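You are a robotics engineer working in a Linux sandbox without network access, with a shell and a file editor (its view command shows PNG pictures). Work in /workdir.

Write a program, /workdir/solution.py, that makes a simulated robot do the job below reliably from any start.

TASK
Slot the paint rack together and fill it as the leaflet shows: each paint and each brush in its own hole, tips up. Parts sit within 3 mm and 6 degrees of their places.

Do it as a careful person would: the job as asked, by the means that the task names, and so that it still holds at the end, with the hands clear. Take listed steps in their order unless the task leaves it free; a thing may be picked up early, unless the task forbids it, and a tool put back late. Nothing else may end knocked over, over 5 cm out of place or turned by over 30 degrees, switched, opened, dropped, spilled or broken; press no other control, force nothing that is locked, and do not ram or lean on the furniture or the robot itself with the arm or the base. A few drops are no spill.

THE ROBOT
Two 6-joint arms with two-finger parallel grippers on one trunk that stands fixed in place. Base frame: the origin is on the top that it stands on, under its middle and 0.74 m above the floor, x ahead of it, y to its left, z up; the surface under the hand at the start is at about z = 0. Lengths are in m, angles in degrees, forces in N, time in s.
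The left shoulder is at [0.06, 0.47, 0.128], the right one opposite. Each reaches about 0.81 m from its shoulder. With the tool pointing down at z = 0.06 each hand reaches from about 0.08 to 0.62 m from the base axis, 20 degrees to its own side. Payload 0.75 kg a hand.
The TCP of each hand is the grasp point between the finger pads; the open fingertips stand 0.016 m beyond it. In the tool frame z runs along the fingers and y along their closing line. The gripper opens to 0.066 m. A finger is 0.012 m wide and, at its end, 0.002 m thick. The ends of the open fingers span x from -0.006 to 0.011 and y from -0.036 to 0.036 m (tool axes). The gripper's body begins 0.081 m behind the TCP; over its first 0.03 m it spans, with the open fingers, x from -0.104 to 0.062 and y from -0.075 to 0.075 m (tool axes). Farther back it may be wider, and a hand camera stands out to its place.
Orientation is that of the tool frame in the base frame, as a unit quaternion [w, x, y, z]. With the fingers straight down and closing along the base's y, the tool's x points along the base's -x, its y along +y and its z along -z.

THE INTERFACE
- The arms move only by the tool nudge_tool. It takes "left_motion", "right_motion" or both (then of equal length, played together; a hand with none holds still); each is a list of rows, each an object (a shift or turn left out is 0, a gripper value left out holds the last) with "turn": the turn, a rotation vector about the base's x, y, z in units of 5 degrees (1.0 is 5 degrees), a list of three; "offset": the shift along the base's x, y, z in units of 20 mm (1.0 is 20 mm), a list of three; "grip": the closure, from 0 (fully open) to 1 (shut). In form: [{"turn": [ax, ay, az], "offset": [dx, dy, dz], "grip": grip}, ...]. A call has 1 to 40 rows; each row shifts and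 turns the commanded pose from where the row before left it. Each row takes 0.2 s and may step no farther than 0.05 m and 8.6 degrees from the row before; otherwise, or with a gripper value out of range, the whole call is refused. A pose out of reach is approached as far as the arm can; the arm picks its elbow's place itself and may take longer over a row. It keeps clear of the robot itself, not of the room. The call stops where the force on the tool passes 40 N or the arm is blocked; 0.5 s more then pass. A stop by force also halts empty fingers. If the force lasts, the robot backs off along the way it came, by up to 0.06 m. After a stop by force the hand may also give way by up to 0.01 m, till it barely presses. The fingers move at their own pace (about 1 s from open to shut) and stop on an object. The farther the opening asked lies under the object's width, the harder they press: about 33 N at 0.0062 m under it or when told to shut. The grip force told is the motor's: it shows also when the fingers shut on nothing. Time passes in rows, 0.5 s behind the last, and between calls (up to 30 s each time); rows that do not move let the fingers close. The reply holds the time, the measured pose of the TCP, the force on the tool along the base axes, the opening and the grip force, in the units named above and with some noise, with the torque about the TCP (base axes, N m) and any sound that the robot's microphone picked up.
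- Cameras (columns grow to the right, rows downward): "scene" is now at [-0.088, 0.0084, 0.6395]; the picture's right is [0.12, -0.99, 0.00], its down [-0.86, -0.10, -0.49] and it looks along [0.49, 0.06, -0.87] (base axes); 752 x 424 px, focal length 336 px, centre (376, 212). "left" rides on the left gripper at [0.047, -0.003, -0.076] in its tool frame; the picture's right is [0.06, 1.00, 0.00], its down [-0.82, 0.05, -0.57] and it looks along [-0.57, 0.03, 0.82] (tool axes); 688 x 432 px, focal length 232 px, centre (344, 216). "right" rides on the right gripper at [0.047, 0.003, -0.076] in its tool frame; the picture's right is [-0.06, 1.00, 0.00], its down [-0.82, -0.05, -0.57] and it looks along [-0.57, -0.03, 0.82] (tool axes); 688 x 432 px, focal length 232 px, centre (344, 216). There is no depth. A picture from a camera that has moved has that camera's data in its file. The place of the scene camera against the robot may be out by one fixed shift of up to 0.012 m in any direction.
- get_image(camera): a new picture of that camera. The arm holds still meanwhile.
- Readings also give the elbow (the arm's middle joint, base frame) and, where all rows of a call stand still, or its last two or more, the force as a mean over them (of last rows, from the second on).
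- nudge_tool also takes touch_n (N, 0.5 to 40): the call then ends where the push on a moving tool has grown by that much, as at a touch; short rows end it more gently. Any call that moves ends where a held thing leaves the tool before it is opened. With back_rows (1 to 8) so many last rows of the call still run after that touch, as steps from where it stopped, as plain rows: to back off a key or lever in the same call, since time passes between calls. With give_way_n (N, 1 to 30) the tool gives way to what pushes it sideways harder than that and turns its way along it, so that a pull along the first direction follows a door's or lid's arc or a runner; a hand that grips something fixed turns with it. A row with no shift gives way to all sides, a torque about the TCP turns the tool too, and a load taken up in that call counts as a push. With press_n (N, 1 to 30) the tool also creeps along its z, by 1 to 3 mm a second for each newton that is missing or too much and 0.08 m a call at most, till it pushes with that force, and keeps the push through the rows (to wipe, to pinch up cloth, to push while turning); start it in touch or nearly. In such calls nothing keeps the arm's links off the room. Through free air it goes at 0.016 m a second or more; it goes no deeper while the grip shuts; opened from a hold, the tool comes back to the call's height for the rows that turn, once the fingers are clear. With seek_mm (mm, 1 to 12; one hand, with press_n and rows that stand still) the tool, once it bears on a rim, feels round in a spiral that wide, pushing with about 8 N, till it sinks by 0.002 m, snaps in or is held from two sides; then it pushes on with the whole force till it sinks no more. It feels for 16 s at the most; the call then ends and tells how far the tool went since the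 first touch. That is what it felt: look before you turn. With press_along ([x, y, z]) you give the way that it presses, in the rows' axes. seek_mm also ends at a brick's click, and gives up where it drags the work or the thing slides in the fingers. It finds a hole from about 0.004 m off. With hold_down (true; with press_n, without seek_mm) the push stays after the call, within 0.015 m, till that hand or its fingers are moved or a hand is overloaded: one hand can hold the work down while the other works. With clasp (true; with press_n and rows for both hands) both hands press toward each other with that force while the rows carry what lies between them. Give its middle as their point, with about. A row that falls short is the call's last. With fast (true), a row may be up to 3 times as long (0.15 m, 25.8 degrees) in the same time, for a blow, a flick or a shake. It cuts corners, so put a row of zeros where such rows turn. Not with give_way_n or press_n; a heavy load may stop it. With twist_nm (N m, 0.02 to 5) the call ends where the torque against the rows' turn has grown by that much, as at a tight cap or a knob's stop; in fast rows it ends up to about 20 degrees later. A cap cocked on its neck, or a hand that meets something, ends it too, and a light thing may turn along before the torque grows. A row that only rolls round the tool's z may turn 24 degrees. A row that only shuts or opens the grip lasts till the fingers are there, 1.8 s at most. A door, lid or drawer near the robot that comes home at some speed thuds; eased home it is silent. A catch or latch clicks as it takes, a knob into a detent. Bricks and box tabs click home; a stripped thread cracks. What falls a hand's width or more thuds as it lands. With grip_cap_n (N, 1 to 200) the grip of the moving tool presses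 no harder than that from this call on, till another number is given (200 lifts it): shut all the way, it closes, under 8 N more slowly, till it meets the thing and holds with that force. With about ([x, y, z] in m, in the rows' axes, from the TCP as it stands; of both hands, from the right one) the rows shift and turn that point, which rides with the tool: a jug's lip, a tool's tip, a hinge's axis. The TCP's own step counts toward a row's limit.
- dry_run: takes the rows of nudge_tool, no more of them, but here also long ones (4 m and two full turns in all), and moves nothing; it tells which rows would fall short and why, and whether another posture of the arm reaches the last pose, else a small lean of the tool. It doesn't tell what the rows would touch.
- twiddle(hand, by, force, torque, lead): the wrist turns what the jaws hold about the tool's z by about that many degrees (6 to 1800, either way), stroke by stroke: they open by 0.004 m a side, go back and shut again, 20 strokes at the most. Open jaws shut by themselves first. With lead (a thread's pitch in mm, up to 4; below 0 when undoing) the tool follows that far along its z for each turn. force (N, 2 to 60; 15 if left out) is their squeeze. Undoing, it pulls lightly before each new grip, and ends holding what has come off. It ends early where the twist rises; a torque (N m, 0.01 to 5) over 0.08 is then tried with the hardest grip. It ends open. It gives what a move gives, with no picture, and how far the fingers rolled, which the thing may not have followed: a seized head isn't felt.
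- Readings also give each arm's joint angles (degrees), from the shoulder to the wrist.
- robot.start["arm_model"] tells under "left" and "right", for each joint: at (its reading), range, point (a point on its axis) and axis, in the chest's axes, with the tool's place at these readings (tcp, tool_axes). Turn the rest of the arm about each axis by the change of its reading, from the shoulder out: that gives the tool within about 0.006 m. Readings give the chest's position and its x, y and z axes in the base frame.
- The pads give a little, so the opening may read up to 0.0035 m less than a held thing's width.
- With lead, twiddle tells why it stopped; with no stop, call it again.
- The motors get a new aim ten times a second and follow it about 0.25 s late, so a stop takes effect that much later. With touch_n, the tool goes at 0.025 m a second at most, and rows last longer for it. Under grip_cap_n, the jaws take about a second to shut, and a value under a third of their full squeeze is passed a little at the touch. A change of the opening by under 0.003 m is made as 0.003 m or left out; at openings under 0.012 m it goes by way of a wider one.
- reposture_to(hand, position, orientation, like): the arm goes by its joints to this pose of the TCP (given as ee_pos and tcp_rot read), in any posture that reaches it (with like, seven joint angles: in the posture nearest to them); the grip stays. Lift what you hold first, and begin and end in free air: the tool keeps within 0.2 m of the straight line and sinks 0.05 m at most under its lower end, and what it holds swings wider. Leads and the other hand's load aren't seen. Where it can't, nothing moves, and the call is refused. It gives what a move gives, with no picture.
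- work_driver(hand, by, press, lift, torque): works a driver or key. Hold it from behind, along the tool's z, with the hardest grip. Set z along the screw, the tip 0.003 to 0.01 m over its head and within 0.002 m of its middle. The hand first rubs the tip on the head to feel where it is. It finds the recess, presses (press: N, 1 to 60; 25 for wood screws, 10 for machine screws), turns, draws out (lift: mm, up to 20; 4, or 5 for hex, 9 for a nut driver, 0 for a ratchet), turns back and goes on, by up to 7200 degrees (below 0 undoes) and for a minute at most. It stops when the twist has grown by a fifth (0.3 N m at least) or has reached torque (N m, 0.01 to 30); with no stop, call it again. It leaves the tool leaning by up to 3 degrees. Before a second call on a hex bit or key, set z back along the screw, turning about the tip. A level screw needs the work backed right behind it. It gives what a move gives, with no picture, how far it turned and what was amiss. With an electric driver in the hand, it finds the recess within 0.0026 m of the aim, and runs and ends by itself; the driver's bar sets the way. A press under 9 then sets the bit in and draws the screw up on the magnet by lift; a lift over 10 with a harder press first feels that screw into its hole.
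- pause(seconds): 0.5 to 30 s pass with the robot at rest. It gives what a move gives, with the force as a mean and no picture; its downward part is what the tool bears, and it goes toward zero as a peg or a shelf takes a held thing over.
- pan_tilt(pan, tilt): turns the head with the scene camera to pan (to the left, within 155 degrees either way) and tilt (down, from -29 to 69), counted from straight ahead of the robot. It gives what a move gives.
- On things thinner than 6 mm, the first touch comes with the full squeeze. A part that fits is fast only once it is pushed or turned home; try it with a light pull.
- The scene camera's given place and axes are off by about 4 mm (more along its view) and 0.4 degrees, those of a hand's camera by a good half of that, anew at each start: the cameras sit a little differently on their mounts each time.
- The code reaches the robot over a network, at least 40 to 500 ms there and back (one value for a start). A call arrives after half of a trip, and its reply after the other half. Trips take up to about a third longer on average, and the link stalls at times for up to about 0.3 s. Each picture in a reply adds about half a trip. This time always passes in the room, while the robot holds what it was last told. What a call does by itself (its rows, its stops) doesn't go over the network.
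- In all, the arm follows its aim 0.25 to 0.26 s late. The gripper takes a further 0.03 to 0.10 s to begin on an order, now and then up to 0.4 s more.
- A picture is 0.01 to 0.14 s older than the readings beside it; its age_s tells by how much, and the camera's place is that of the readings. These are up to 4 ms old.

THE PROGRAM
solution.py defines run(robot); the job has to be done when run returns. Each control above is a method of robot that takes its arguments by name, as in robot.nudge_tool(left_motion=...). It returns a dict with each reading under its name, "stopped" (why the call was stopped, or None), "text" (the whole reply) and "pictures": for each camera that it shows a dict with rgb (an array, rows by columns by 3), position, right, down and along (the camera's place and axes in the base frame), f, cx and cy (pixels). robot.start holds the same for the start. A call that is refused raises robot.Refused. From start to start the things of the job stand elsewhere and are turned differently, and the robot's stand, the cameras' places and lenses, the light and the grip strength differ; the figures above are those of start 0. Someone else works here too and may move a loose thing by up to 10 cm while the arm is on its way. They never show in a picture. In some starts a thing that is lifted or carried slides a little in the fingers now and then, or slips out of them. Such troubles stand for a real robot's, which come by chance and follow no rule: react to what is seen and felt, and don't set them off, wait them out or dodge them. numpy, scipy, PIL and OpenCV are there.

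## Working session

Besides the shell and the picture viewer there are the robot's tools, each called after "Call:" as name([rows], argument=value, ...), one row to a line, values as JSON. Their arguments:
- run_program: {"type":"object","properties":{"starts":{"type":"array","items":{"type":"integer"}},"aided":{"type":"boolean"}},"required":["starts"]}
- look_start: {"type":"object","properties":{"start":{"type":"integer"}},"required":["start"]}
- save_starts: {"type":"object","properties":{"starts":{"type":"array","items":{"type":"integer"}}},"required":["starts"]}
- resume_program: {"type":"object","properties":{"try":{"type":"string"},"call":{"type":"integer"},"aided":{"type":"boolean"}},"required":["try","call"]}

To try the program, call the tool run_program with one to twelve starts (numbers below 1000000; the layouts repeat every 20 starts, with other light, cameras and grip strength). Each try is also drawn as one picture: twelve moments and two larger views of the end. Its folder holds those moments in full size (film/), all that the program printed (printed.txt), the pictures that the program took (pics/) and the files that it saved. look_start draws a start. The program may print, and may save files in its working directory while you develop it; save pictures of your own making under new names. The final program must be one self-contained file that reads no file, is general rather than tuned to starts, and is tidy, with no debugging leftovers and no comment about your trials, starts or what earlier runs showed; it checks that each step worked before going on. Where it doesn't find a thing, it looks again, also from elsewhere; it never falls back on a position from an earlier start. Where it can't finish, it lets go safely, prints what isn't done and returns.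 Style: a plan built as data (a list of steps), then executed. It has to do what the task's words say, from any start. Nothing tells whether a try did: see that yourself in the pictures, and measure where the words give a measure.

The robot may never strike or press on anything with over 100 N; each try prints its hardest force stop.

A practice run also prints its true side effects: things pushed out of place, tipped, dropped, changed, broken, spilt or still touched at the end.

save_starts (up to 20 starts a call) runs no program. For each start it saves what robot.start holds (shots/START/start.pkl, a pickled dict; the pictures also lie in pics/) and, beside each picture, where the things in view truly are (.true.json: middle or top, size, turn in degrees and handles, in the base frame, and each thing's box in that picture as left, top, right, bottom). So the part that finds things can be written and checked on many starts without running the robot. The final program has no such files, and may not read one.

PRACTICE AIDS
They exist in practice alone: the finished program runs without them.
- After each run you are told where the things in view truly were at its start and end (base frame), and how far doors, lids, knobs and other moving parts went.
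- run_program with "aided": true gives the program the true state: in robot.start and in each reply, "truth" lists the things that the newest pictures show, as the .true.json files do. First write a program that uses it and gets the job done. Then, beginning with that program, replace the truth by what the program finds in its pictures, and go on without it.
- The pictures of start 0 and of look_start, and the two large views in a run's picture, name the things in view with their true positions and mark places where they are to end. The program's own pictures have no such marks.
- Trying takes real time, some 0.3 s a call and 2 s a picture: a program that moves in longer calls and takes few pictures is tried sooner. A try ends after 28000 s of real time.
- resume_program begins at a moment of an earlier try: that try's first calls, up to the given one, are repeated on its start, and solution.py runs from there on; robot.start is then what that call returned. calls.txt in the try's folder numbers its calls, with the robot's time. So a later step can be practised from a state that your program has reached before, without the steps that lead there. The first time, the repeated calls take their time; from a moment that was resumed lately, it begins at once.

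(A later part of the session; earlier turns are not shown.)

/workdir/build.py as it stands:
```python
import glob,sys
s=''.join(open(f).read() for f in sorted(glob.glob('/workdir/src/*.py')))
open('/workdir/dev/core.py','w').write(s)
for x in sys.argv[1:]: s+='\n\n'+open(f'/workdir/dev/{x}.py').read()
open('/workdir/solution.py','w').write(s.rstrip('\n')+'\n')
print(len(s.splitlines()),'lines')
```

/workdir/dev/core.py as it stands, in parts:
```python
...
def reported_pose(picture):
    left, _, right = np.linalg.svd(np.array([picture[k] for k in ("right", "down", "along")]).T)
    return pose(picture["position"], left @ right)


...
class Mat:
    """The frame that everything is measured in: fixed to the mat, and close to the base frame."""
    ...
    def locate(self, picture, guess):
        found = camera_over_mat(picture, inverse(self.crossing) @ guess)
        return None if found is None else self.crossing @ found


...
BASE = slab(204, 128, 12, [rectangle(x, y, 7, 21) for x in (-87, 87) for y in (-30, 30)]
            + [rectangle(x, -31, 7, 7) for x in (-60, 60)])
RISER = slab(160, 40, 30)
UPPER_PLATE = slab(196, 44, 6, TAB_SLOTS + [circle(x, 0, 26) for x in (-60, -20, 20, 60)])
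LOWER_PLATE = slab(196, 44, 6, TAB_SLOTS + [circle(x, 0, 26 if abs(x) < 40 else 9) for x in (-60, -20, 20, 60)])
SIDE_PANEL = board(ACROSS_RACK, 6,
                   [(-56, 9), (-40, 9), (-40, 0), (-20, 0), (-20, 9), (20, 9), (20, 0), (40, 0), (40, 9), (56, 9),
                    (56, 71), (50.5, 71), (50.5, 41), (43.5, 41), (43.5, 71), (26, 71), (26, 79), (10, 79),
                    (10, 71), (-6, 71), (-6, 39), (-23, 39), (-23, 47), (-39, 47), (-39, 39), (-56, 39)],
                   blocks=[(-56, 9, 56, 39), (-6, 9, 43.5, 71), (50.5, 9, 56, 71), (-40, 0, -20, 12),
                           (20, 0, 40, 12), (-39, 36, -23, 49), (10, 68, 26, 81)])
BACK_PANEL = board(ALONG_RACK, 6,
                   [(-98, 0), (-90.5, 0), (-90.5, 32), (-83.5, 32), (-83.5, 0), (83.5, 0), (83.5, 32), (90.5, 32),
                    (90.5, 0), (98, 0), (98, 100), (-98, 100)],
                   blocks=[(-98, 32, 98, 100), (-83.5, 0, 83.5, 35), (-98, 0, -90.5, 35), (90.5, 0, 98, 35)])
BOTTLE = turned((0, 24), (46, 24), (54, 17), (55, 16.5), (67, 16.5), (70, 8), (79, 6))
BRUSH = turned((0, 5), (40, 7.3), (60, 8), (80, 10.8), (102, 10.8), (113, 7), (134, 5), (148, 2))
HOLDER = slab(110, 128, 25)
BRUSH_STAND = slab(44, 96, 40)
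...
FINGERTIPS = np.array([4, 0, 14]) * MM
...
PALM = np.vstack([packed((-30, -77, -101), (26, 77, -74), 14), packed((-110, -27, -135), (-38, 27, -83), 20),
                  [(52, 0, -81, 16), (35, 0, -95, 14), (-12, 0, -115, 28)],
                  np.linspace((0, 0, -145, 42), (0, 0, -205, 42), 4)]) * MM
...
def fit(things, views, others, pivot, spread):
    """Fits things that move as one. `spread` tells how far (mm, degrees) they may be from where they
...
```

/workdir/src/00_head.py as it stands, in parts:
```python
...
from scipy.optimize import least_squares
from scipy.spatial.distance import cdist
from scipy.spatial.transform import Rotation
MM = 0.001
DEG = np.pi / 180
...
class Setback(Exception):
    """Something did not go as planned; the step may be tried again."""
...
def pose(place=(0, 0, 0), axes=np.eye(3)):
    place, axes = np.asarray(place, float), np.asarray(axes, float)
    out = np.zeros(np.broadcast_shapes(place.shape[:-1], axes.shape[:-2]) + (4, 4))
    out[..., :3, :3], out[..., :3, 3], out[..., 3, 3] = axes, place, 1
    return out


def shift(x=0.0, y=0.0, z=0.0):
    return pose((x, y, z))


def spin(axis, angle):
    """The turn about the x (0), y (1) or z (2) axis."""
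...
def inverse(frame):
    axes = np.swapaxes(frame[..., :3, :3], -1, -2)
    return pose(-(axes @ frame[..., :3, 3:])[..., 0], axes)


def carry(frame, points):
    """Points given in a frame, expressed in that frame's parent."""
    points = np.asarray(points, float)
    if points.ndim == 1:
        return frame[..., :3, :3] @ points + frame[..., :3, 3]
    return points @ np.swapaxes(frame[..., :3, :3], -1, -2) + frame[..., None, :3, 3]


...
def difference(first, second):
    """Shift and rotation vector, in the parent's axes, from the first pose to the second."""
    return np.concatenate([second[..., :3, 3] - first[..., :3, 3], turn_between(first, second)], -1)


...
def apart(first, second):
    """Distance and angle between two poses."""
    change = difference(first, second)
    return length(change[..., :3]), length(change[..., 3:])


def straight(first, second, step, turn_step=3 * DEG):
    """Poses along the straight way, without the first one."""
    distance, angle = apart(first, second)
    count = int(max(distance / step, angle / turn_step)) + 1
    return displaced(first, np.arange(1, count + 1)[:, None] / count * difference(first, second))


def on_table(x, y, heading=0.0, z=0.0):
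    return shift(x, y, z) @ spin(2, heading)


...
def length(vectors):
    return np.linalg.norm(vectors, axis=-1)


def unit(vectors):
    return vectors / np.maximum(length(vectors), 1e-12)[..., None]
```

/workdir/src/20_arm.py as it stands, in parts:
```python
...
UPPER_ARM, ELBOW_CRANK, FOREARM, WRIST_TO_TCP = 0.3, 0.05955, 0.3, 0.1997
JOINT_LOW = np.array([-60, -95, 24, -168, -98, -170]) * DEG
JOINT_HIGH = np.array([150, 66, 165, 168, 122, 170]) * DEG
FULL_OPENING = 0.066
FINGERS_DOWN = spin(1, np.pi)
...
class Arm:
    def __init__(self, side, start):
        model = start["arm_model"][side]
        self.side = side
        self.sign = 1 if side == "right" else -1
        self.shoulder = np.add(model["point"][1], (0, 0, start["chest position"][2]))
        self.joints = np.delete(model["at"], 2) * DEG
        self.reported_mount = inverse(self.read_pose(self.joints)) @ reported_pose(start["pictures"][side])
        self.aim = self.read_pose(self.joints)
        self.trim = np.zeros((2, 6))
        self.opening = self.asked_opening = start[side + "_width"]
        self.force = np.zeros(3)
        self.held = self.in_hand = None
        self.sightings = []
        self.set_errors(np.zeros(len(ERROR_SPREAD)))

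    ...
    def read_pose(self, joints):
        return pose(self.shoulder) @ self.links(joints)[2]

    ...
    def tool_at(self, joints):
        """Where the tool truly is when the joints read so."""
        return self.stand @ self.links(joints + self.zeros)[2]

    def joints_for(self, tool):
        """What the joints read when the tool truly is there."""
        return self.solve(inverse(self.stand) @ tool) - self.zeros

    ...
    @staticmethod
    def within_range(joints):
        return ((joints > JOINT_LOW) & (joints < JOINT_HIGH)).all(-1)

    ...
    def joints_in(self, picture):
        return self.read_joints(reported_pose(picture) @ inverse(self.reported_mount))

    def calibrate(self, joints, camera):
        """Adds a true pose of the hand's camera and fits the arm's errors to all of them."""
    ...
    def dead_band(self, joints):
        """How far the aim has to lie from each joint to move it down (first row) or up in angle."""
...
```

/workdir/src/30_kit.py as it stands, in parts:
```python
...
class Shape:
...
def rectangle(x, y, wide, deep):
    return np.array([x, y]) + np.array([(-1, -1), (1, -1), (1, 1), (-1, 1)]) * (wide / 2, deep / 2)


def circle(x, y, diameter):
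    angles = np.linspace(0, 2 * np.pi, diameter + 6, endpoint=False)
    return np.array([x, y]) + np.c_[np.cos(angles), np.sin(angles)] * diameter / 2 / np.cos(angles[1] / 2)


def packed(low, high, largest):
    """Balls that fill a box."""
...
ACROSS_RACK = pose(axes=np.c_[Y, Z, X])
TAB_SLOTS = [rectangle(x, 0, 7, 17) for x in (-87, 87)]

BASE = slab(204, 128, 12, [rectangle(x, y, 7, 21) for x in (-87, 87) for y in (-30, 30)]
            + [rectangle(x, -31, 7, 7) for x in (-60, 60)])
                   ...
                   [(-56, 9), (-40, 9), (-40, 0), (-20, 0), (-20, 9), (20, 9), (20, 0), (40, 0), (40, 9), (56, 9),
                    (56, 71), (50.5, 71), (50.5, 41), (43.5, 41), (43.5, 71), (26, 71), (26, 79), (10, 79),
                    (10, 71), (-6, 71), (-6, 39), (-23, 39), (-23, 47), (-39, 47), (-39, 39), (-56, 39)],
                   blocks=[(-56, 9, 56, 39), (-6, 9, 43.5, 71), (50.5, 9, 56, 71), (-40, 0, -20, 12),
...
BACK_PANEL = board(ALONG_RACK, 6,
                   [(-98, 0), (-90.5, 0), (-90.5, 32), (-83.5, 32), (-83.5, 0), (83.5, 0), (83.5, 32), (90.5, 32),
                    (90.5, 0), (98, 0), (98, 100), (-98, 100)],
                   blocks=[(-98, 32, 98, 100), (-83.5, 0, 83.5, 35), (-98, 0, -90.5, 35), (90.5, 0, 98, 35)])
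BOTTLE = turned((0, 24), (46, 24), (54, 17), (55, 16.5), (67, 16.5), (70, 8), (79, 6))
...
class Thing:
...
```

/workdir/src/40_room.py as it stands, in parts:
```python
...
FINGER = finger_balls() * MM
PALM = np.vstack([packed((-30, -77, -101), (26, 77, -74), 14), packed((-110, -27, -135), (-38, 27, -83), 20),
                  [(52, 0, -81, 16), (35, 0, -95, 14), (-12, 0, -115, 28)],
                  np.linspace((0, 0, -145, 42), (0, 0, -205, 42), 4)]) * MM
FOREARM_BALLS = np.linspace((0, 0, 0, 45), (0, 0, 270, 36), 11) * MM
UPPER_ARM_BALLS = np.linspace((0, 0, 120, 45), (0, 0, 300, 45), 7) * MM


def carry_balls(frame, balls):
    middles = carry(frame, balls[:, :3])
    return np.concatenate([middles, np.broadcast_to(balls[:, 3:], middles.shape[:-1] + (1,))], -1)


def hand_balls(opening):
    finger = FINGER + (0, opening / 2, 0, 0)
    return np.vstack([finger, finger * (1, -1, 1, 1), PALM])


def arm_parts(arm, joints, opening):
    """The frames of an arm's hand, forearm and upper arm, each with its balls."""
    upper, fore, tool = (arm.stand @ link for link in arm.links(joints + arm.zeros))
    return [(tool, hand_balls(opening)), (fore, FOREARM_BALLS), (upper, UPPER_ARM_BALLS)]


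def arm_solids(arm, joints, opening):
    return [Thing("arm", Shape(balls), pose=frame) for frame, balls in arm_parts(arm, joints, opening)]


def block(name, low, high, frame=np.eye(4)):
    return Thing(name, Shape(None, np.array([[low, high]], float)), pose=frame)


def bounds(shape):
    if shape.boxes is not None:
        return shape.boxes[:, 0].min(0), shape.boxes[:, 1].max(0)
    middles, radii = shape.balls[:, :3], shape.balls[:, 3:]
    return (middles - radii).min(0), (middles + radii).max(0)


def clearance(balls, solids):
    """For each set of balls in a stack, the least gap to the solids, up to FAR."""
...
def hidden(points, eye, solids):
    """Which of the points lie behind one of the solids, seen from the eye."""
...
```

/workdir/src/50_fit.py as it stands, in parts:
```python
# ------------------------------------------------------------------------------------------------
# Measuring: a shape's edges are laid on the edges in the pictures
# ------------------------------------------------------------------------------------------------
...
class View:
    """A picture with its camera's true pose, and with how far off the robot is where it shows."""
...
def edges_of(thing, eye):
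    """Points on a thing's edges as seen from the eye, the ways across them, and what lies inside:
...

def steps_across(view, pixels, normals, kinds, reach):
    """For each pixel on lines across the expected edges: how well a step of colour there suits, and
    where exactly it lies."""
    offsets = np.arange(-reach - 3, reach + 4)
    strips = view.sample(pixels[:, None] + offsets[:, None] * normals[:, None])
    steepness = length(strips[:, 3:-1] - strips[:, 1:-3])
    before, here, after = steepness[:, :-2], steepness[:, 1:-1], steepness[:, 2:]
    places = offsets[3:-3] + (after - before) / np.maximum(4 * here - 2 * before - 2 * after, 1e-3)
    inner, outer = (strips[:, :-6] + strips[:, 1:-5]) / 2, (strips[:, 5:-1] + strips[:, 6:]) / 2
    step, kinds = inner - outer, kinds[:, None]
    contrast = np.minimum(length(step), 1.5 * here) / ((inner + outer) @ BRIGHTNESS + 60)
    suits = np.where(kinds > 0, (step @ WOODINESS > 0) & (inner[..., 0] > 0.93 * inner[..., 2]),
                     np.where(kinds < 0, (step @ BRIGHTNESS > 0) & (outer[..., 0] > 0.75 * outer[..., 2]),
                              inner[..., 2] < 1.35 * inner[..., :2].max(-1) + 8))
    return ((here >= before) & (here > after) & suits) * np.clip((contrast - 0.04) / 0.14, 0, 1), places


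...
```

View /workdir/v/a.jpg

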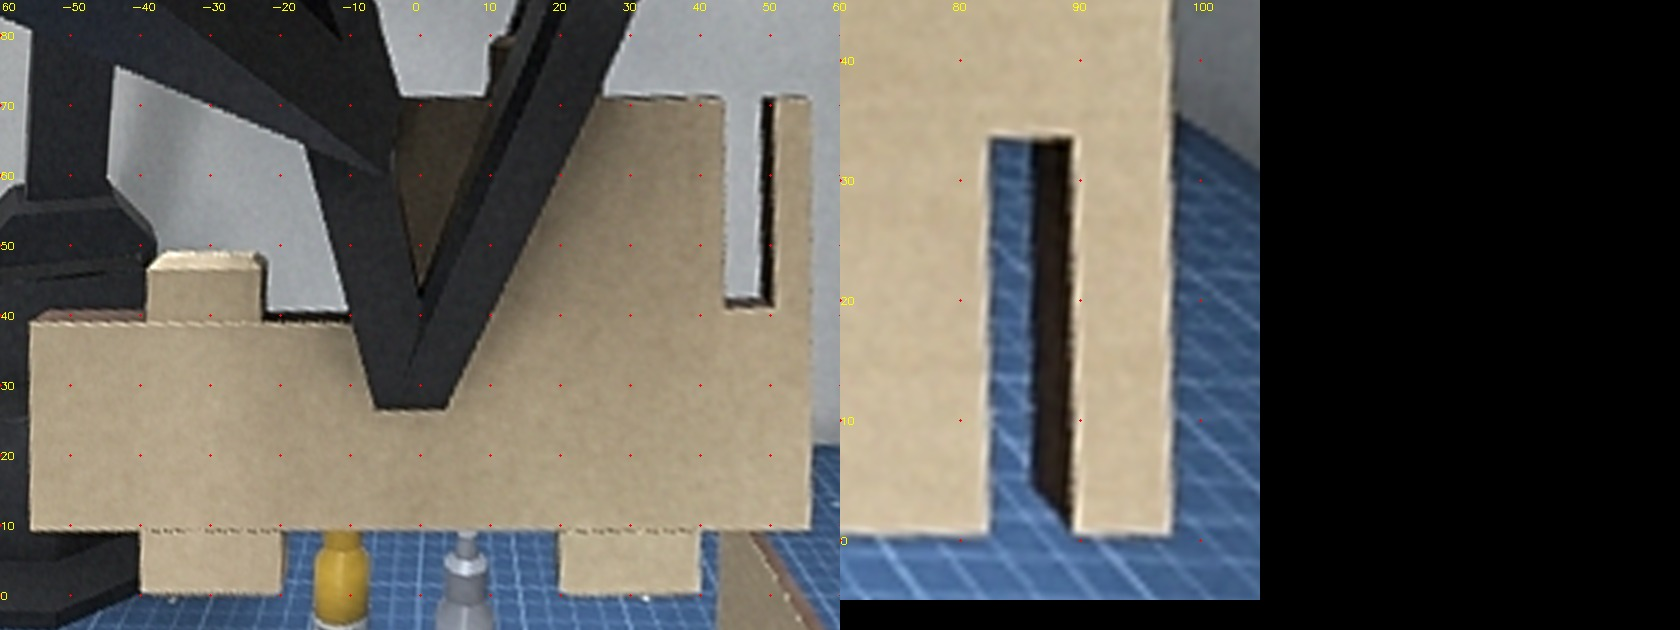

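```bash
cd /workdir && python3 - <<'E'
import re
s=open('src/30_kit.py').read()
s=s.replace('(-87, 87)','(-86, 86)').replace('rectangle(x, y, 7, 21)','rectangle(x, y, 6.6, 20.6)').replace('90.5, 32','89.5, 33').replace('83.5, 32','82.5, 33').replace('90.5','89.5').replace('83.5','82.5').replace('(-98, 32, 98','(-98, 33, 98').replace(', 35)',', 36)')
s=s.replace('(26, 79), (10, 79)','(26, 80.6), (10, 80.6)').replace('(-23, 47), (-39, 47)','(-23, 48.6), (-39, 48.6)')
open('src/30_kit.py','w').write(s)
s=open('src/40_room.py').read()
a=s.index('PALM = '); b=s.index('def carry_balls')
s=s[:a]+'''PALM = np.vstack([packed((-30, -77, -101), (26, 77, -74), 14), packed((-110, -27, -135), (-38, 27, -83), 20),
                  [(52, 0, -81, 16), (35, 0, -95, 14), (-12, 0, -115, 28)]]) * MM
WRIST_BALLS = np.linspace((0, 0, -145, 42), (0, 0, -205, 42), 4) * MM
FOREARM_BALLS = np.linspace((0, 0, 0, 45), (0, 0, 250, 30), 11) * MM
UPPER_ARM_BALLS = packed((-20, -50, 130), (30, 50, 325), 25) * MM


'''+s[b:]
s=s.replace('''    return [(tool, hand_balls(opening)), (fore, FOREARM_BALLS), (upper, UPPER_ARM_BALLS)]''','''    return [(tool, hand_balls(opening)), (tool, WRIST_BALLS), (fore, FOREARM_BALLS), (upper, UPPER_ARM_BALLS)]''').replace("hand, forearm and upper arm","hand, wrist, forearm and upper arm")
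s=s.replace('''def arm_solids(arm, joints, opening):
    return [Thing("arm", Shape(balls), pose=frame) for frame, balls in arm_parts(arm, joints, opening)]
''','''def arm_solids(arm, joints, opening):
    return [cluster("arm", balls, frame) for frame, balls in arm_parts(arm, joints, opening)]


def cluster(name, balls, frame=np.eye(4)):
    return Thing(name, Shape(np.array(balls, float)), pose=frame)
''')
open('src/40_room.py','w').write(s)
E
cat > src/70_rig.py <<'E'
# ------------------------------------------------------------------------------------------------
# The rig: moves the arms clear of what is known to be in the room, and takes pictures
# ------------------------------------------------------------------------------------------------

TRAVEL_GAP = 18 * MM
PARKED = np.array([15, -10, 85, 0, 100, 15]) * DEG
JOINT_COST = np.array([1, 1, 0.8, 0.5, 0.5, 0.25])


def pointing(yaw, pitch=0.0, roll=0.0):
    """The tool's axes with its camera looking toward `yaw` and its fingers raised that way by `pitch`."""
    return spin(2, yaw) @ spin(1, np.negative(pitch)) @ spin(0, roll) @ FINGERS_DOWN


class Rig:
    def __init__(self, robot):
        self.robot = robot
        self.mat = Mat(robot.start["pictures"].values())
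        self.arms = [Arm(side, robot.start) for side in ("left", "right")]
        self.random = np.random.default_rng(0)
        self.things = []
        self.table = block("table", (-2, -2, -1), (2, 2, 0))
        self.walls = [block("wall", (-2, 0.57, -1), (2, 2, 2)), block("wall", (0.66, -2, -1), (2, 2, 2))]
        self.trunk = [cluster("pole", [(0, 0, -0.015, 0.06), *np.linspace((0, 0, 0, 0.03), (0, 0, 0.15, 0.03), 7),
                                       *np.linspace((0, 0, 0.05, 0.03), (-0.11, 0, 0.58, 0.03), 22)])]
        for arm in self.arms:
            plate = [(*spot, 8, 25) for spot in circle(0, 0, 20) * 8.5]
            turret = [(0, 0, z, 75) for z in (30, 70, 110)]
            self.trunk.append(cluster("stand", np.array(plate + turret) * MM, shift(*arm.shoulder[:2])))

    def other(self, arm):
        return self.arms[arm is self.arms[0]]

    def solids(self, without=()):
        return [thing for thing in self.things if thing.pose is not None and thing not in without]

    def surroundings(self, arm, without=()):
        other = self.other(arm)
        return (self.solids((*without, arm.held)) + self.trunk + self.walls + [self.table]
                + arm_solids(other, other.joints, other.opening))

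    @staticmethod
    def gaps(arm, joints, opening, solids, load=None):
        """For each of the postures, how near the arm comes to the solids and to itself;
        `load` is balls in the tool's frame."""
        (tool, hand), wrist, *links = arm_parts(arm, joints, opening)
        hand = hand if load is None else np.vstack([hand, load])
        gaps = clearance(np.concatenate([carry_balls(*part) for part in [(tool, hand), wrist] + links], -2), solids)
        for frame, balls in links:
            outer_balls = carry_balls(inverse(frame) @ tool, hand[2 * len(FINGER):])
            gaps = np.minimum(gaps, clearance(outer_balls, [cluster("arm", balls)]) + 10 * MM)
        return np.where(arm.within_range(joints), gaps, -1)

    # ---- moving ----

    def take_readings(self, reply):
        for arm in self.arms:
            arm.take_readings(reply)
            if arm.held:
                arm.held.pose = arm.tool @ arm.in_hand

    def send(self, arm, aims, opening=None, **options):
        """Leads the arm's aim through the given joint angles; returns why it stopped, if it did."""
        poses = arm.read_pose(np.vstack([arm.aim, aims]))
        rows = [{"offset": (step[:3] / (20 * MM)).tolist(), "turn": (step[3:] / (5 * DEG)).tolist()}
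                for step in np.round(difference(poses[:-1], poses[1:]), 9)]
        if opening is not None:
            rows[0]["grip"] = float(1 - opening / FULL_OPENING)
        arm.aim = aims[-1]
        for first in range(0, len(rows), 40):
            reply = self.robot.nudge_tool(**{arm.side + "_motion": rows[first:first + 40]}, **options)
            self.take_readings(reply)
            if reply["stopped"] or "short" in reply["text"] or options:
                arm.aim, arm.aim_known = arm.joints, False
                return reply["stopped"] or reply["text"]
        return None

    def anchor(self, arm):
        """Makes the arm's aim known again; needs free air."""
        aim = arm.joints + arm.dead_band(arm.joints).mean(0)
        place = arm.read_pose(aim)
        turn = np.roll(Rotation.from_matrix(place[:3, :3]).as_quat(), 1)
        try:
            self.take_readings(self.robot.reposture_to(
                hand=arm.side, position=place[:3, 3].tolist(), orientation=turn.tolist(),
                like=np.insert(aim / DEG, 2, 0).tolist()))
        except self.robot.Refused:
            return
        arm.aim, arm.aim_known = aim, True

    def follow(self, arm, postures, opening=None):
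        stopped = self.send(arm, arm.aims_along(postures), opening)
        if stopped:
            raise Setback(f"the {arm.side} arm stopped: {stopped}")

    def line(self, arm, tool, step=8 * MM):
        postures = arm.joints_for(straight(arm.tool, tool, step))
        if not arm.within_range(postures, slack=6 * DEG).all():
            raise Setback(f"the {arm.side} arm can't go straight there")
        self.follow(arm, postures)

    def find_way(self, arm, goal, opening):
        """Postures that lead to the goal, each in a straight line of the joints from the one before."""
        solids, ends = self.surroundings(arm), np.array([arm.joints, goal])
        load = carry_balls(arm.in_hand, arm.held.shape.balls) if arm.held else None
        inside = np.clip(ends, JOINT_LOW + 1e-6, JOINT_HIGH - 1e-6)
        end_gaps = self.gaps(arm, inside, opening, solids, load)

        def clear(postures):
            from_ends = length((postures[:, None] - inside) * JOINT_COST)
            needed = np.minimum(TRAVEL_GAP, (end_gaps - 1.5 * MM + 0.06 * from_ends).min(1))
            return self.gaps(arm, postures, opening, solids, load) > needed

        def leg_clear(first, last):
            return clear(np.linspace(first, last, int(length((last - first) * JOINT_COST) / (2 * DEG)) + 2)).all()

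        if leg_clear(*inside):
            return ends
        raised = [arm.joints_for(shift(z=z) @ arm.tool_at(inside)) for z in (0.04, 0.08, 0.13, 0.19)]
        blends = np.clip(self.random.uniform(-0.4, 1.4, (160, 1)) + self.random.normal(0, 0.2, (160, 6)), 0, 1)
        scatter = self.random.normal((0, -14, 0, 0, 0, 0), (12, 12, 15, 12, 15, 20), (160, 6)) * DEG
        stops = np.vstack([*raised, PARKED, ends[0] + blends * (goal - ends[0]) + scatter])
        stops = np.vstack([inside, stops[clear(stops)]])
        costs, checked = cdist(stops * JOINT_COST, stops * JOINT_COST) + 0.1, set()
        for _ in range(150):
            before = dijkstra(costs, indices=0, return_predecessors=True)[1]
            if before[1] < 0:
                break
            way = [1]
            while way[0]:
                way.insert(0, before[way[0]])
            for i, j in zip(way, way[1:]):
                if (i, j) not in checked and not leg_clear(stops[i], stops[j]):
                    costs[i, j] = costs[j, i] = np.inf
                    break
                checked.add((i, j))
            else:
                return np.vstack([ends[0], stops[way[1:]]])
        return None

    def travel(self, arm, goal, opening=None):
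        """Takes the arm to a posture, round whatever is in the way."""
        widest = max(arm.opening, opening or 0)
        way = self.find_way(arm, goal, widest)
        if way is None and goal is not PARKED:
            self.park(self.other(arm))
            way = self.find_way(arm, goal, widest)
        if way is None:
            raise Setback(f"no clear way for the {arm.side} arm")
        postures = []
        for first, last in zip(way, way[1:]):
            tools = arm.tool_at(np.linspace(first, last, 21))
            distance, angle = apart(tools[:-1], tools[1:])
            rows = int(20 * max(distance.max() / (24 * MM), angle.max() / (4.6 * DEG))) + 3
            postures += list(first + (1 - np.cos(np.arange(1, rows + 1) / rows * np.pi))[:, None] / 2 * (last - first))
        self.follow(arm, postures, opening)
        if not arm.aim_known:
            self.anchor(arm)

    def park(self, arm):
        if length(arm.joints - PARKED) > 5 * DEG:
            self.travel(arm, PARKED)

    def grip(self, arm, opening):
        self.send(arm, [arm.aim], opening)

    # ---- looking ----

    def look(self, arm=None):
        """A view from a hand's camera, or from the scene camera."""
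        name = arm.side if arm else "scene"
        picture = self.robot.get_image(camera=name)["pictures"][name]
        if arm:
            arm.joints = arm.joints_in(picture)
        expected = arm.tool @ arm.mount if arm else reported_pose(picture)
        camera = self.mat.locate(picture, expected)
        if arm:
            if camera is not None and (len(arm.sightings) < 5 or apart(camera, expected)[0] < 4 * MM):
                arm.calibrate(arm.joints, camera)
            camera = arm.tool @ arm.mount
        robot = self.trunk + [part for each in self.arms for part in arm_solids(each, each.joints, each.opening)]
        return View(picture, expected if camera is None else camera,
                    np.vstack([carry_balls(part.pose, part.shape.balls) for part in robot]))

    def viewpoints(self, arm, things, solids):
        """Postures from which the hand's camera would see all the things well, the best first."""
        centre = carry(things[0].pose, np.mean(bounds(things[0].shape), 0))
        yaw, pitch, distance = np.array(list(itertools.product(
            np.arange(-180, 180, 20) * DEG, np.array([-5, 15, 35, 55]) * DEG, (0.15, 0.2, 0.28)))).T
        tools = pointing(yaw, pitch)
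        sight = carry(arm.mount, distance[:, None] * unit(np.array([0, -0.45, 1])))
        tools[:, :3, 3] = centre - np.einsum("nij,nj->ni", tools[:, :3, :3], sight)
        postures = arm.joints_for(tools)
        postures = postures[arm.within_range(postures, slack=-4 * DEG)]
        postures = postures[self.gaps(arm, postures, FULL_OPENING, solids + things) > 25 * MM]
        screens = [solid for solid in solids if solid is not self.table and solid not in self.walls] + things
        merits = [sum(sharpness(thing, arm.tool_at(joints) @ arm.mount, screens) for thing in things)
                  - 0.5 * length((joints - arm.joints) * JOINT_COST) for joints in postures]
        return postures[np.argsort(merits)[::-1]]


E
python3 - <<'E'
s=open('/workdir/src/20_arm.py').read()
s=s.replace("        self.aim = self.read_pose(self.joints)\n","        self.aim, self.aim_known = self.joints, False\n").replace("self.opening = self.asked_opening =","self.opening =")
s=s.replace('''    def within_range(joints):
        return ((joints > JOINT_LOW) & (joints < JOINT_HIGH)).all(-1)''','''    def within_range(joints, slack=0.0):
        return ((joints > JOINT_LOW - slack) & (joints < JOINT_HIGH + slack)).all(-1)''')
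s=s.replace("[-60, -95, 24, -168, -98, -170]","[-60, -95, 24, -168, 14, -170]")
s=s.rstrip('\n')+'''

    def aims_along(self, postures):
        """The aims that draw the joints through the postures."""
        lead, aims = self.aim - self.joints, []
        for before, joints in zip([self.joints, *postures], postures):
            lead = np.clip(lead + 8 * (joints - before), *self.dead_band(joints))
            aims.append(joints + lead)
        return aims


'''
open('/workdir/src/20_arm.py','w').write(s)
s=open('/workdir/src/50_fit.py').read()
s=s.replace('''def steps_across(''','''def sharpness(thing, camera, others):
    """How much a hand's camera in that pose would tell of the thing's pose."""
    points, across, kinds = (values[::3] for values in edges_of(thing, camera[:3, 3]))
    x, y, depth = carry(inverse(camera), points).T
    above_fingers = (np.abs(x) < 1.3 * depth) & (y > -0.88 * depth) & (y < -0.2 * depth)
    kept = above_fingers & (kinds >= 0)
    kept[kept] = ~hidden(points[kept], camera[:3, 3], others)
    slopes = np.c_[across, np.cross(points - thing.pose[:3, 3], across) / 0.05][kept] / depth[kept, None]
    return np.linalg.slogdet(np.eye(6) + 0.1 * slopes.T @ slopes)[1]


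def steps_across(''')
open('/workdir/src/50_fit.py','w').write(s)
s=open('/workdir/src/00_head.py').read()
s=s.replace('from scipy.spatial.distance','from scipy.sparse.csgraph import dijkstra\nfrom scipy.spatial.distance')
open('/workdir/src/00_head.py','w').write(s)
E
python3 build.py; python3 -c "
import pickle
s=pickle.load(open('/workdir/shots/0/start.pkl','rb')); print(s['arm_model']['left']['range'])"; grep -h -i "short" runs/*/printed.txt | cut -c1-300 | head -5
```

```text
934 lines
[[-175.0, 175.0], [-104.0, 70.0], [0.0, 0.0], [2.0, 178.0], [-175.0, 175.0], [-105.0, 126.0], [-175.0, 175.0]]
[{'name': 'slotted rack base', 'centre': [0.267, -0.019, 0.011], 'size': [0.204, 0.128, 0.022], 'yaw': -87.0, 'tilt': 0, 'foot_top_z': [0.0, 0.022]}, {'name': 'riser block', 'centre': [0.022, -0.143, 0.015], 'size': [0.16, 0.04, 0.03], 'yaw': 64.0, 'tilt': 0, 'foot_top_z': [0.0, 0.03]}, {'name': 'st
{'stopped': None, 'text': 'every row is in reach', 'every row is in reach': '', 'truth': [{'name': 'slotted rack base', 'centre': [0.267, -0.019, 0.011], 'size': [0.204, 0.128, 0.022], 'yaw': -87.0, 'tilt': 0, 'foot_top_z': [0.0, 0.022]}, {'name': 'riser block', 'centre': [0.022, -0.143, 0.015], 'si
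{'stopped': None, 'text': 'right hand would fall short: row 1 (row 1: the arm is stretched; short by 0.459 m and 0.0 degrees; no clear posture reaches the last pose from here)', 'right hand would fall short': 'row 1 (row 1: the arm is stretched; short by 0.459 m and 0.0 degrees; no clear posture rea
```

```bash
cd /workdir && grep -h -o -i ".\{60\}commanded pose.\{40\}" runs/*/printed.txt runs/*/calls.txt | head -5; grep -h "STOP" runs/*/printed.txt | cut -c1-400 | head -4
cat > src/80_grasp.py <<'E'
# ------------------------------------------------------------------------------------------------
# Grasps
# ------------------------------------------------------------------------------------------------

APPROACH = 55 * MM
LIFT = 55 * MM
OPEN_TO_TAKE = 14 * MM
OPEN_TO_LEAVE = 8 * MM


@dataclass(eq=False)
class Grasp:
    tool: np.ndarray  # the tool's pose in the thing's frame
    width: float
    cost: float = 0.0


def grasps_of(shape, width, spots, yaws, leans):
    """Grasps with the fingertips at the spots (mm); the first spot and the least lean are the best."""
    found = []
    for spot, yaw, lean in itertools.product(spots, yaws, sorted({*leans, *np.negative(leans)})):
        tool = pose(np.multiply(spot, MM)) @ pointing(yaw * DEG, lean * DEG) @ pose(-FINGERTIPS)
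        if clearance(carry_balls(tool, PALM), [Thing("", shape, pose=np.eye(4))]) > 4 * MM:
            found.append(Grasp(tool, width * MM, abs(lean) / 30 + length(np.subtract(spot, spots[0])) / 20))
    return found


ALL_ROUND = range(0, 360, 15)
GRASPS = {
    RISER: grasps_of(RISER, 40, [(0, 0, 16)], (0, 180), (0, 15, 30, 45)),
    SIDE_PANEL: grasps_of(SIDE_PANEL, 6, [(0, 6, 50)], (90, 270), (0, 10, 20, 30, 40, 50, 60)),
    BACK_PANEL: grasps_of(BACK_PANEL, 6, [(0, 0, 72)], (0, 180), (0, 10, 20, 30, 40)),
    UPPER_PLATE: grasps_of(UPPER_PLATE, 16, [(0, 0, 3)], (90, 270), (0, 8, 16, 24)),
    LOWER_PLATE: grasps_of(LOWER_PLATE, 16, [(0, 0, 3)], (90, 270), (0, 8, 16, 24)),
    BOTTLE: grasps_of(BOTTLE, 16.5, [(0, 0, 59)], ALL_ROUND, (0, 15, 30, 45, 60)),
    BRUSH: grasps_of(BRUSH, 10.8, [(0, 0, 88)], ALL_ROUND, (0, 15, 30, 45, 60)),
}


def awkwardness(joints):
    """Grows as the arm is stretched or folded, or its wrist straightened or rolled."""
    elbow, roll, bend = np.moveaxis(joints[..., 2:5], -1, 0) / DEG
    return (np.maximum(55 - elbow, 0) / 15 + np.maximum(elbow - 135, 0) / 20
            + np.maximum(35 - bend, 0) / 10 + np.abs(roll) / 90)


def reaching(tool, rise):
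    """The tool's poses as it comes to a grasp and as it goes up from there."""
    parts = np.linspace(0, 1, 4)[:, None] * Z
    return np.concatenate([tool[..., None, :, :] @ pose(-APPROACH * parts),
                           pose(rise * parts[1:]) @ tool[..., None, :, :]], -3)


E
cat > dev/x_lab.py <<'E'
import pickle,time,copy
np.set_printoptions(suppress=True,linewidth=200,legacy='1.25',precision=2)
U6=np.repeat([1000,1/DEG],3)
def show(T): return np.round(np.r_[T[:3,3]*1000,Rotation.from_matrix(T[:3,:3]).as_euler('xyz')/DEG],2)
class Spy:
    def __init__(s,r): s.r=r; s.start=r.start; s.Refused=r.Refused; s.truth={}; s.note(r.start); s.last=None
    def note(s,rep):
        for t in rep.get('truth') or []: s.truth[(t['name'],tuple(t['centre']) if 'side' in t['name'] else 0)]=t
    def __getattr__(s,k):
        def f(**kw):
            rep=getattr(s.r,k)(**kw); s.note(rep); s.last=rep; return rep
        return f
SH={'base':BASE,'riser':RISER,'side':SIDE_PANEL,'back':BACK_PANEL,'upper':UPPER_PLATE,'lower':LOWER_PLATE,'dropper':BOTTLE,'short':BRUSH,'holder':HOLDER,'stand':BRUSH_STAND}
class Lab(Rig):
    def setup(s):
        s.log=[]
        for a in s.arms: s.look(a); s.anchor(a)
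        s.things.append(block('leaflet',(.49,-.22,0),(.7,.22,.12))); s.things.append(block('leaflet',(.54,-.22,0),(.7,.22,.27)))
        for a in s.arms:
            g=-a.sign
            for x,y,z,*o in ((.3,.16,.24,-60,-15,15),(.2,.16,.2,10,10,0),(.14,.2,.2,-130,-10,-15),(.33,.3,.2,-120,-20,10),(.36,.36,.25,30,-25,0)):
                try: s.travel(a,a.joints_for(shift(x,g*y,z)@pointing(g*o[0]*DEG,o[1]*DEG,g*o[2]*DEG))); s.look(a)
                except Setback as e: print(e)
            s.park(a); s.look(a)
        s.look()
        for t in s.robot.truth.values():
            for k,sh in SH.items():
                if k in t['name']:
                    s.things.append(Thing(t['name'],sh,pose=on_table(*t['centre'][:2],t['yaw']*DEG,t['foot_top_z'][0])))
        for t in s.things[2:]:
            f=fit([t],s.log[4:],s.solids([t]),t.pose,(6,6,.2,.1,.1,1)); t.pose=f.change@t.pose; print(t.name,show(t.pose),round(f.match,2))
    def look(s,a=None):
        v=Rig.look(s,a); v.rgb=s.robot.last['pictures'][a.side if a else 'scene']['rgb']; v.things=[(t.name,t.pose) for t in s.things]; s.log.append(v); return v
    def get(s,k): return sorted([t for t in s.things if k in t.name],key=lambda t:t.pose[0,3])
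    def save(s):
        pickle.dump([{k:x for k,x in v.__dict__.items() if k!='colours'} for v in s.log],open('log.pkl','wb')); print('\n'*3000)
    def settle(s,a,T,n=3,tol=.001):
        for i in range(n):
            if apart(a.tool,T)[0]<tol: break
            s.send(a,[a.aim+a.joints_for(T)-a.joints])
    def choose(s,a,t,targets,rise):
        best=None
        for g in GRASPS[t.shape]:
            for Q in targets:
                J=a.joints_for(np.concatenate([reaching(t.pose@g.tool,LIFT),reaching(Q@g.tool,rise)]))
                if a.within_range(J).all():
                    c=g.cost+awkwardness(J).max()
                    if (best is None or c<best[0]) and s.gaps(a,J,g.width+OPEN_TO_LEAVE,s.surroundings(a,[t])).min()>-.0005: best=c,g,Q
        return best[1:]
    def pick(s,a,t,g):
        G=t.pose@g.tool; s.travel(a,a.joints_for(G@shift(z=-APPROACH)),g.width+OPEN_TO_TAKE)
        f=fit([t],[s.look(a)],s.solids([t]),t.pose,(2,2,.2,.5,.5,1)); print('pre',difference(t.pose,f.change@t.pose)*U6,f.match,f.edges); t.pose=f.change@t.pose
        G=t.pose@g.tool; s.line(a,G@shift(z=-.015)); s.settle(a,G@shift(z=-.015)); s.line(a,G,.003); s.settle(a,G); print('at',difference(a.tool,G)*U6)
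        s.grip(a,0); print('width',a.opening); a.held=t; a.in_hand=inverse(a.tool)@t.pose; s.line(a,shift(z=LIFT)@a.tool)
    def measure(s,a,rack,tag=''):
        V=[s.look(x) for x in s.arms]; t=a.held
        f=fit([t],V,s.solids([t]),a.tool@pose(FINGERTIPS),(2,.7,2,2,3,1.5)); old=a.in_hand; t.pose=f.change@t.pose; a.in_hand=inverse(a.tool)@t.pose
        b=fit(rack[:1],V,s.solids(rack[:1]),rack[0].pose,(2,2,.1,.05,.05,1))
        print(tag,'held',difference(old,a.in_hand)*U6,round(f.match,2),int(f.edges),'base',(difference(rack[0].pose,b.change@rack[0].pose)*U6)[[0,1,2,5]],round(b.match,2),int(b.edges))
        for r in rack: r.pose=b.change@r.pose
def run(robot):
    s=Lab(Spy(robot))
    try: s.setup(); body(s,*s.arms)
    finally: s.save()
E
cat > dev/x_ins.py <<'E'
def body(s,L,R):
    base=s.get('base')[0]; t=s.get('side')[0]; place=shift(-.086,0,.003)
    g,Q=s.choose(L,t,[base.pose@place],.04); s.pick(L,t,g)
    s.travel(L,L.joints_for(shift(z=.035)@Q@inverse(L.in_hand)))
    s.travel(R,s.viewpoints(R,[t,base],s.surroundings(R,[t,base]))[0],FULL_OPENING)
    s.measure(L,[base])
    err=lambda: show(inverse(base.pose@place)@t.pose)
    aim=lambda z,x=0,y=0: base.pose@place@shift(x*MM,y*MM,z*MM)@inverse(L.in_hand)
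    for k,(x,y,seek,press) in enumerate([(0,0,2,6),(0,0,2,6),(1,0,3,6),(0,1,3,6),(-1,-1,3,3),(0,0,4,3),(0,0,1,3)]):
        s.line(L,aim(24)); s.anchor(L); s.line(L,aim(13,x,y),.003); s.settle(L,aim(13,x,y),8,.0004); s.measure(L,[base]); print('TRY',x,y,seek,press,err())
        r=s.send(L,[L.aim]*3,press_n=press,seek_mm=seek,press_along=[0,0,-1]); print(s.robot.last['time'],[l for l in s.robot.last['text'].split('\n') if not l.startswith(('left_','right_','chest','head','time'))],s.robot.last['stopped'],err(),L.force)
        s.measure(L,[base]); print('->',err())
E
python3 build.py x_lab x_ins
```

```text
1067 lines
```

Call:
run_program(starts=[7], aided=true)

```text
start 7: the program ran to its end; ended at 303 s after 154 calls; force stops 0; side effects: pr side1 is still touched; picture: runs/011_start7/film.png
truly, at the start (base frame, m): slotted rack base middle [0.354, -0.009, 0.011], turned -86.0 degrees; riser block middle [0.21, -0.264, 0.015], turned -94.0 degrees; stepped side panel middle [0.35, 0.212, 0.046], turned -180.0 degrees; stepped side panel middle [0.308, 0.212, 0.046], turned -180.0 degrees; notched back panel middle [0.392, 0.212, 0.055], turned -90.0 degrees; upper hole plate middle [0.385, -0.259, 0.017], turned -94.0 degrees; lower hole plate middle [0.058, -0.208, 0.003], turned 76.0 degrees; black paint dropper middle [0.238, 0.122, 0.04], turned 150.0 degrees; grey paint dropper middle [0.289, 0.319, 0.04], turned 62.0 degrees; white paint dropper middle [0.223, -0.052, 0.04], turned -33.0 degrees; yellow paint dropper middle [0.235, 0.354, 0.04], turned -8.0 degrees; brown paint dropper middle [0.225, -0.124, 0.04], turned 128.0 degrees; green paint dropper middle [0.23, 0.183, 0.04], turned -15.0 degrees; short orange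 brush middle [0.516, -0.354, 0.074], turned -99.0 degrees; short teal brush middle [0.524, -0.303, 0.074], turned -99.0 degrees; slotted parts holder middle [0.35, 0.212, 0.013], turned -90.0 degrees
truly, at the end (base frame, m): slotted rack base middle [0.353, -0.01, 0.011], turned -85.0 degrees; riser block middle [0.21, -0.264, 0.015], turned -94.0 degrees; stepped side panel middle [0.35, 0.212, 0.046], turned -180.0 degrees; stepped side panel middle [0.343, 0.072, 0.053], turned -84.0 degrees; notched back panel middle [0.392, 0.212, 0.055], turned -90.0 degrees; upper hole plate middle [0.385, -0.259, 0.017], turned -94.0 degrees; lower hole plate middle [0.058, -0.208, 0.003], turned 76.0 degrees; black paint dropper middle [0.238, 0.122, 0.04], turned 150.0 degrees; grey paint dropper middle [0.289, 0.319, 0.04], turned 62.0 degrees; white paint dropper middle [0.223, -0.052, 0.04], turned -33.0 degrees; yellow paint dropper middle [0.235, 0.354, 0.04], turned -8.0 degrees; brown paint dropper middle [0.225, -0.124, 0.04], turned 128.0 degrees; green paint dropper middle [0.23, 0.183, 0.04], turned -15.0 degrees; short orange brush middle [0.516, -0.354, 0.074], turned -99.0 degrees; short teal brush middle [0.524, -0.303, 0.074], turned -99.0 degrees; slotted parts holder middle [0.35, 0.212, 0.013], turned -90.0 degrees
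```

```bash
cd /workdir && cat > last.sh <<'E'
#!/bin/bash
grep -v '^$' $(ls -d /workdir/runs/${1}* | tail -1)/printed.txt
E
chmod +x last.sh; ./last.sh | cut -c1-600
```

```text
slotted rack base [353.71  -8.58  -0.04   0.08   0.04 -85.79] 0.98
riser block [ 209.02 -263.48   -0.19   -0.02    0.01  -94.2 ] 0.99
stepped side panel [ 349.46  212.29    5.01   -0.01   -0.01 -179.97] 0.53
stepped side panel [307.65 212.44   5.03  -0.     0.   179.87] 0.46
notched back panel [391.64 212.34   5.    -0.    -0.   -89.99] 0.67
upper hole plate [ 384.61 -259.1    13.89    0.03    0.01  -94.48] 0.97
lower hole plate [  57.92 -207.96    0.05    0.02    0.     75.84] 0.95
black paint dropper [238.   122.28   0.1    0.    -0.   150.  ] 0.85
grey paint dropper [289.27 318.81   0.02  -0.     0.    62.  ] 0.81
white paint dropper [222.71 -52.4    0.12  -0.01   0.01 -33.  ] 0.88
yellow paint dropper [235.94 354.39   0.01   0.     0.    -8.  ] 0.86
brown paint dropper [ 224.28 -123.76    0.06    0.      0.01  128.  ] 0.9
green paint dropper [229.5  183.39   0.02  -0.02   0.   -15.  ] 0.87
short orange brush [ 515.43 -354.63    0.06    0.01   -0.09  -99.  ] 0.59
short teal brush [ 523.65 -303.03    0.02    0.02   -0.09  -99.  ] 0.61
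slotted parts holder [349.45 212.48  -0.04   0.04   0.02 -89.93] 0.96
pre [-0.45 -0.11  0.    0.01 -0.1   0.68] 0.5951219512195122 35.99999999999999
at [ 0.87 -0.87  2.85 -0.28 -0.33 -0.  ]
width 0.0051
 held [ 1.19 -1.6  -1.42  0.31  0.16 -0.06] 0.83 144 base [-0.04 -0.01 -0.02  0.04] 0.97 261
 held [-0.24 -0.16  0.47  0.11 -0.1   0.05] 0.79 115 base [ 0.07 -0.01  0.02 -0.01] 0.92 201
TRY 0 0 2 6 [-0.17 -0.09 11.75 -0.07 -0.   -0.25]
120.8 ["left joints allow a turn about the tool's z of: [230.0, -110.0]", 'the left tool went since the first touch: [-0.0016, 0.0011, -0.0083]', 'stopped in row 3 (left hand): it sank and bears again, or is held from two sides; the commanded pose is now the measured one'] stopped in row 3 (left hand): it sank and bears again, or is held from two sides; the commanded pose is now the measured one [ 0.78 -0.05 -0.56  0.85 -1.3  -0.23] [ 1.6 -1.7  1.9]
 held [ 0.46  0.95 -0.69 -1.05  0.63 -0.03] 0.64 94 base [-0.47  0.24  0.01  0.2 ] 0.87 191
-> [ 0.04  0.25  0.33  0.22 -0.24 -0.38]
 held [ 0.15 -0.85  0.04  0.9   0.14  0.  ] 0.81 118 base [-0.05 -0.83  0.07 -0.03] 0.91 205
TRY 0 0 2 6 [ 0.37  0.57 12.39 -0.16 -0.87  0.14]
152.5 ["left joints allow a turn about the tool's z of: [230.0, -110.0]", 'the left tool went since the first touch: [0.0, -0.0001, -0.0012]'] None [ 5.14  3.73  8.67  1.21 -3.15 -0.53] [-8.1  8.9 10.8]
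 held [ 0.98  0.28 -1.21 -0.42  1.17 -0.44] 0.77 110 base [ 0.05  0.17 -0.06  0.05] 0.97 201
-> [ 4.79  2.79 10.01 -0.02 -2.77 -0.21]
 held [-0.02 -0.37 -0.18  0.54 -0.03  0.37] 0.79 115 base [-0.03 -0.22  0.03 -0.05] 0.96 199
TRY 1 0 3 6 [ 0.93 -0.43 14.07 -0.09 -0.36 -0.43]
183.3 ["left joints allow a turn about the tool's z of: [230.0, -110.0]", 'the left tool went since the first touch: [-0.0007, 0.002, -0.0015]'] None [ 3.6   2.33  8.4   1.12 -1.87  0.26] [ 10.4 -12.1   9.3]
 held [ 1.14 -0.63 -1.76  0.73  1.1  -0.13] 0.81 106 base [ 0.09  0.02 -0.04  0.02] 0.95 191
-> [ 4.17  0.97 10.27 -0.04 -2.6   0.29]
 held [-0.28  0.25 -0.12 -0.34 -0.23  0.14] 0.81 115 base [-0.25  0.36  0.02  0.05] 0.97 200
TRY 0 1 3 6 [ 0.48  3.34 16.26  0.61 -0.09  0.25]
214.5 ["left joints allow a turn about the tool's z of: [230.0, -110.0]", 'the left tool went since the first touch: [0.0001, 0.0015, -0.0002]'] None [ 3.3   7.13 10.    1.69 -1.72  0.16] [-8.8  9.7  7.4]
 held [ 0.51  0.25 -0.02 -0.22  1.54  0.06] 0.75 108 base [-0.02  0.08 -0.02 -0.06] 0.95 188
-> [ 3.22  6.23  9.92  0.1  -1.5   0.01]
 held [ 0.44  0.18 -0.05 -0.2   0.18  0.15] 0.82 112 base [ 0.13 -0.23  0.02  0.06] 0.95 204
TRY -1 -1 3 3 [-0.09 -0.7  15.8   0.05 -0.24 -0.09]
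235.5 ["left joints allow a turn about the tool's z of: [230.0, -110.0]", 'the left tool went since the first touch: [-0.0028, 0.0007, -0.0095]', 'stopped in row 3 (left hand): it sank and bears again, or is held from two sides; the commanded pose is now the measured one'] stopped in row 3 (left hand): it sank and bears again, or is held from two sides; the commanded pose is now the measured one [ 1.13 -1.08  0.01  0.69 -0.83  0.47] [-2.7  4.8 -1.6]
 held [ 0.19  0.93  0.23 -0.94  0.61  0.34] 0.64 87 base [-1.17 -0.36  0.05  0.5 ] 0.87 182
-> [ 0.03  0.45 -0.12  0.05  0.15 -0.29]
 held [ 0.22 -0.52 -0.    0.59  0.16 -0.02] 0.76 99 base [ 0.06 -0.85  0.01 -0.02] 0.96 193
TRY 0 0 4 3 [-1.8  -1.59  9.69 -0.44 -0.25 -0.02]
268.7 ["left joints allow a turn about the tool's z of: [230.0, -110.0]", 'the left tool went since the first touch: [-0.0043, 0.0006, -0.0003]'] None [ 0.08 -3.09  0.1   0.5  -1.82 -0.45] [-10.7  10.4   4. ]
 held [ 0.67  0.02 -0.09 -0.19  0.49 -1.2 ] 0.64 80 base [-1.79 -0.56 -0.01  1.28] 0.88 184
-> [-0.24  0.33  0.05 -0.02 -1.69 -0.58]
 held [-0.73 -0.63 -0.06  0.77 -0.12  0.67] 0.73 102 base [ 2.59  1.05  0.14 -1.82] 0.91 198
TRY 0 0 1 3 [-0.89 -6.16 12.3  -0.04 -0.29  1.09]
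301.7 ["left joints allow a turn about the tool's z of: [240.0, -110.0]", 'the left tool went since the first touch: [-0.0007, 0.0006, 0.0001]'] None [ 4.62 -2.03 10.19  1.59 -2.5   1.45] [-3.8  5.9  4.8]
 held [ 1.72  0.18 -0.2  -0.17  1.66  0.14] 0.69 100 base [ 2.24 -3.37  0.02  0.4 ] 0.66 207
-> [-3.3  -5.01 10.56 -0.1  -2.29  0.92]
```

```bash
cd /workdir
cat > dev/x_srv.py <<'E'
def run(robot):
    s=Lab(Spy(robot)); s.log=[]; L,R=s.arms; s.anchor(L); s.anchor(R); s.park(R); rng=np.random.default_rng(1)
    q0=L.joints_for(shift(.34,.08,.1)@pointing(0.)); s.travel(L,q0); D=[]
    def do(tag,aims):
        q=L.joints; s.send(L,aims); D.append((tag,q,np.array(aims),L.joints,s.robot.last['time']))
    mid=L.dead_band(q0).mean(0); half=np.diff(L.dead_band(q0),axis=0)[0]/2
    for sg in (1,-1):
        do('edge',[L.joints+mid+sg*(half+k*.1*DEG) for k in range(6)])
        for t in (0,.5,1,2,4,8):
            if t: s.take_readings(s.robot.pause(seconds=t))
            print(sg,t,(L.aim-L.joints)/DEG)
    for k in range(260):
        if k%20==0: s.travel(L,q0); do('c',[L.joints+mid])
        j=k%6; a=np.zeros(6); a[j]=rng.choice([-1,1])*(half[j]*rng.uniform(.6,1.1)+rng.uniform(0,.35)*DEG); c=L.joints+mid
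        if k<160: do('pulse',[c+a,c+a,c+a,c+np.sign(a)*np.maximum(np.abs(a)-half,0)])
        else: do('step',[c+a]); do('c',[L.joints+mid])
    pickle.dump((D,mid,half),open('srv.pkl','wb')); print('\n'*3000)
E
python3 build.py x_lab x_srv
```

```text
1072 lines
```

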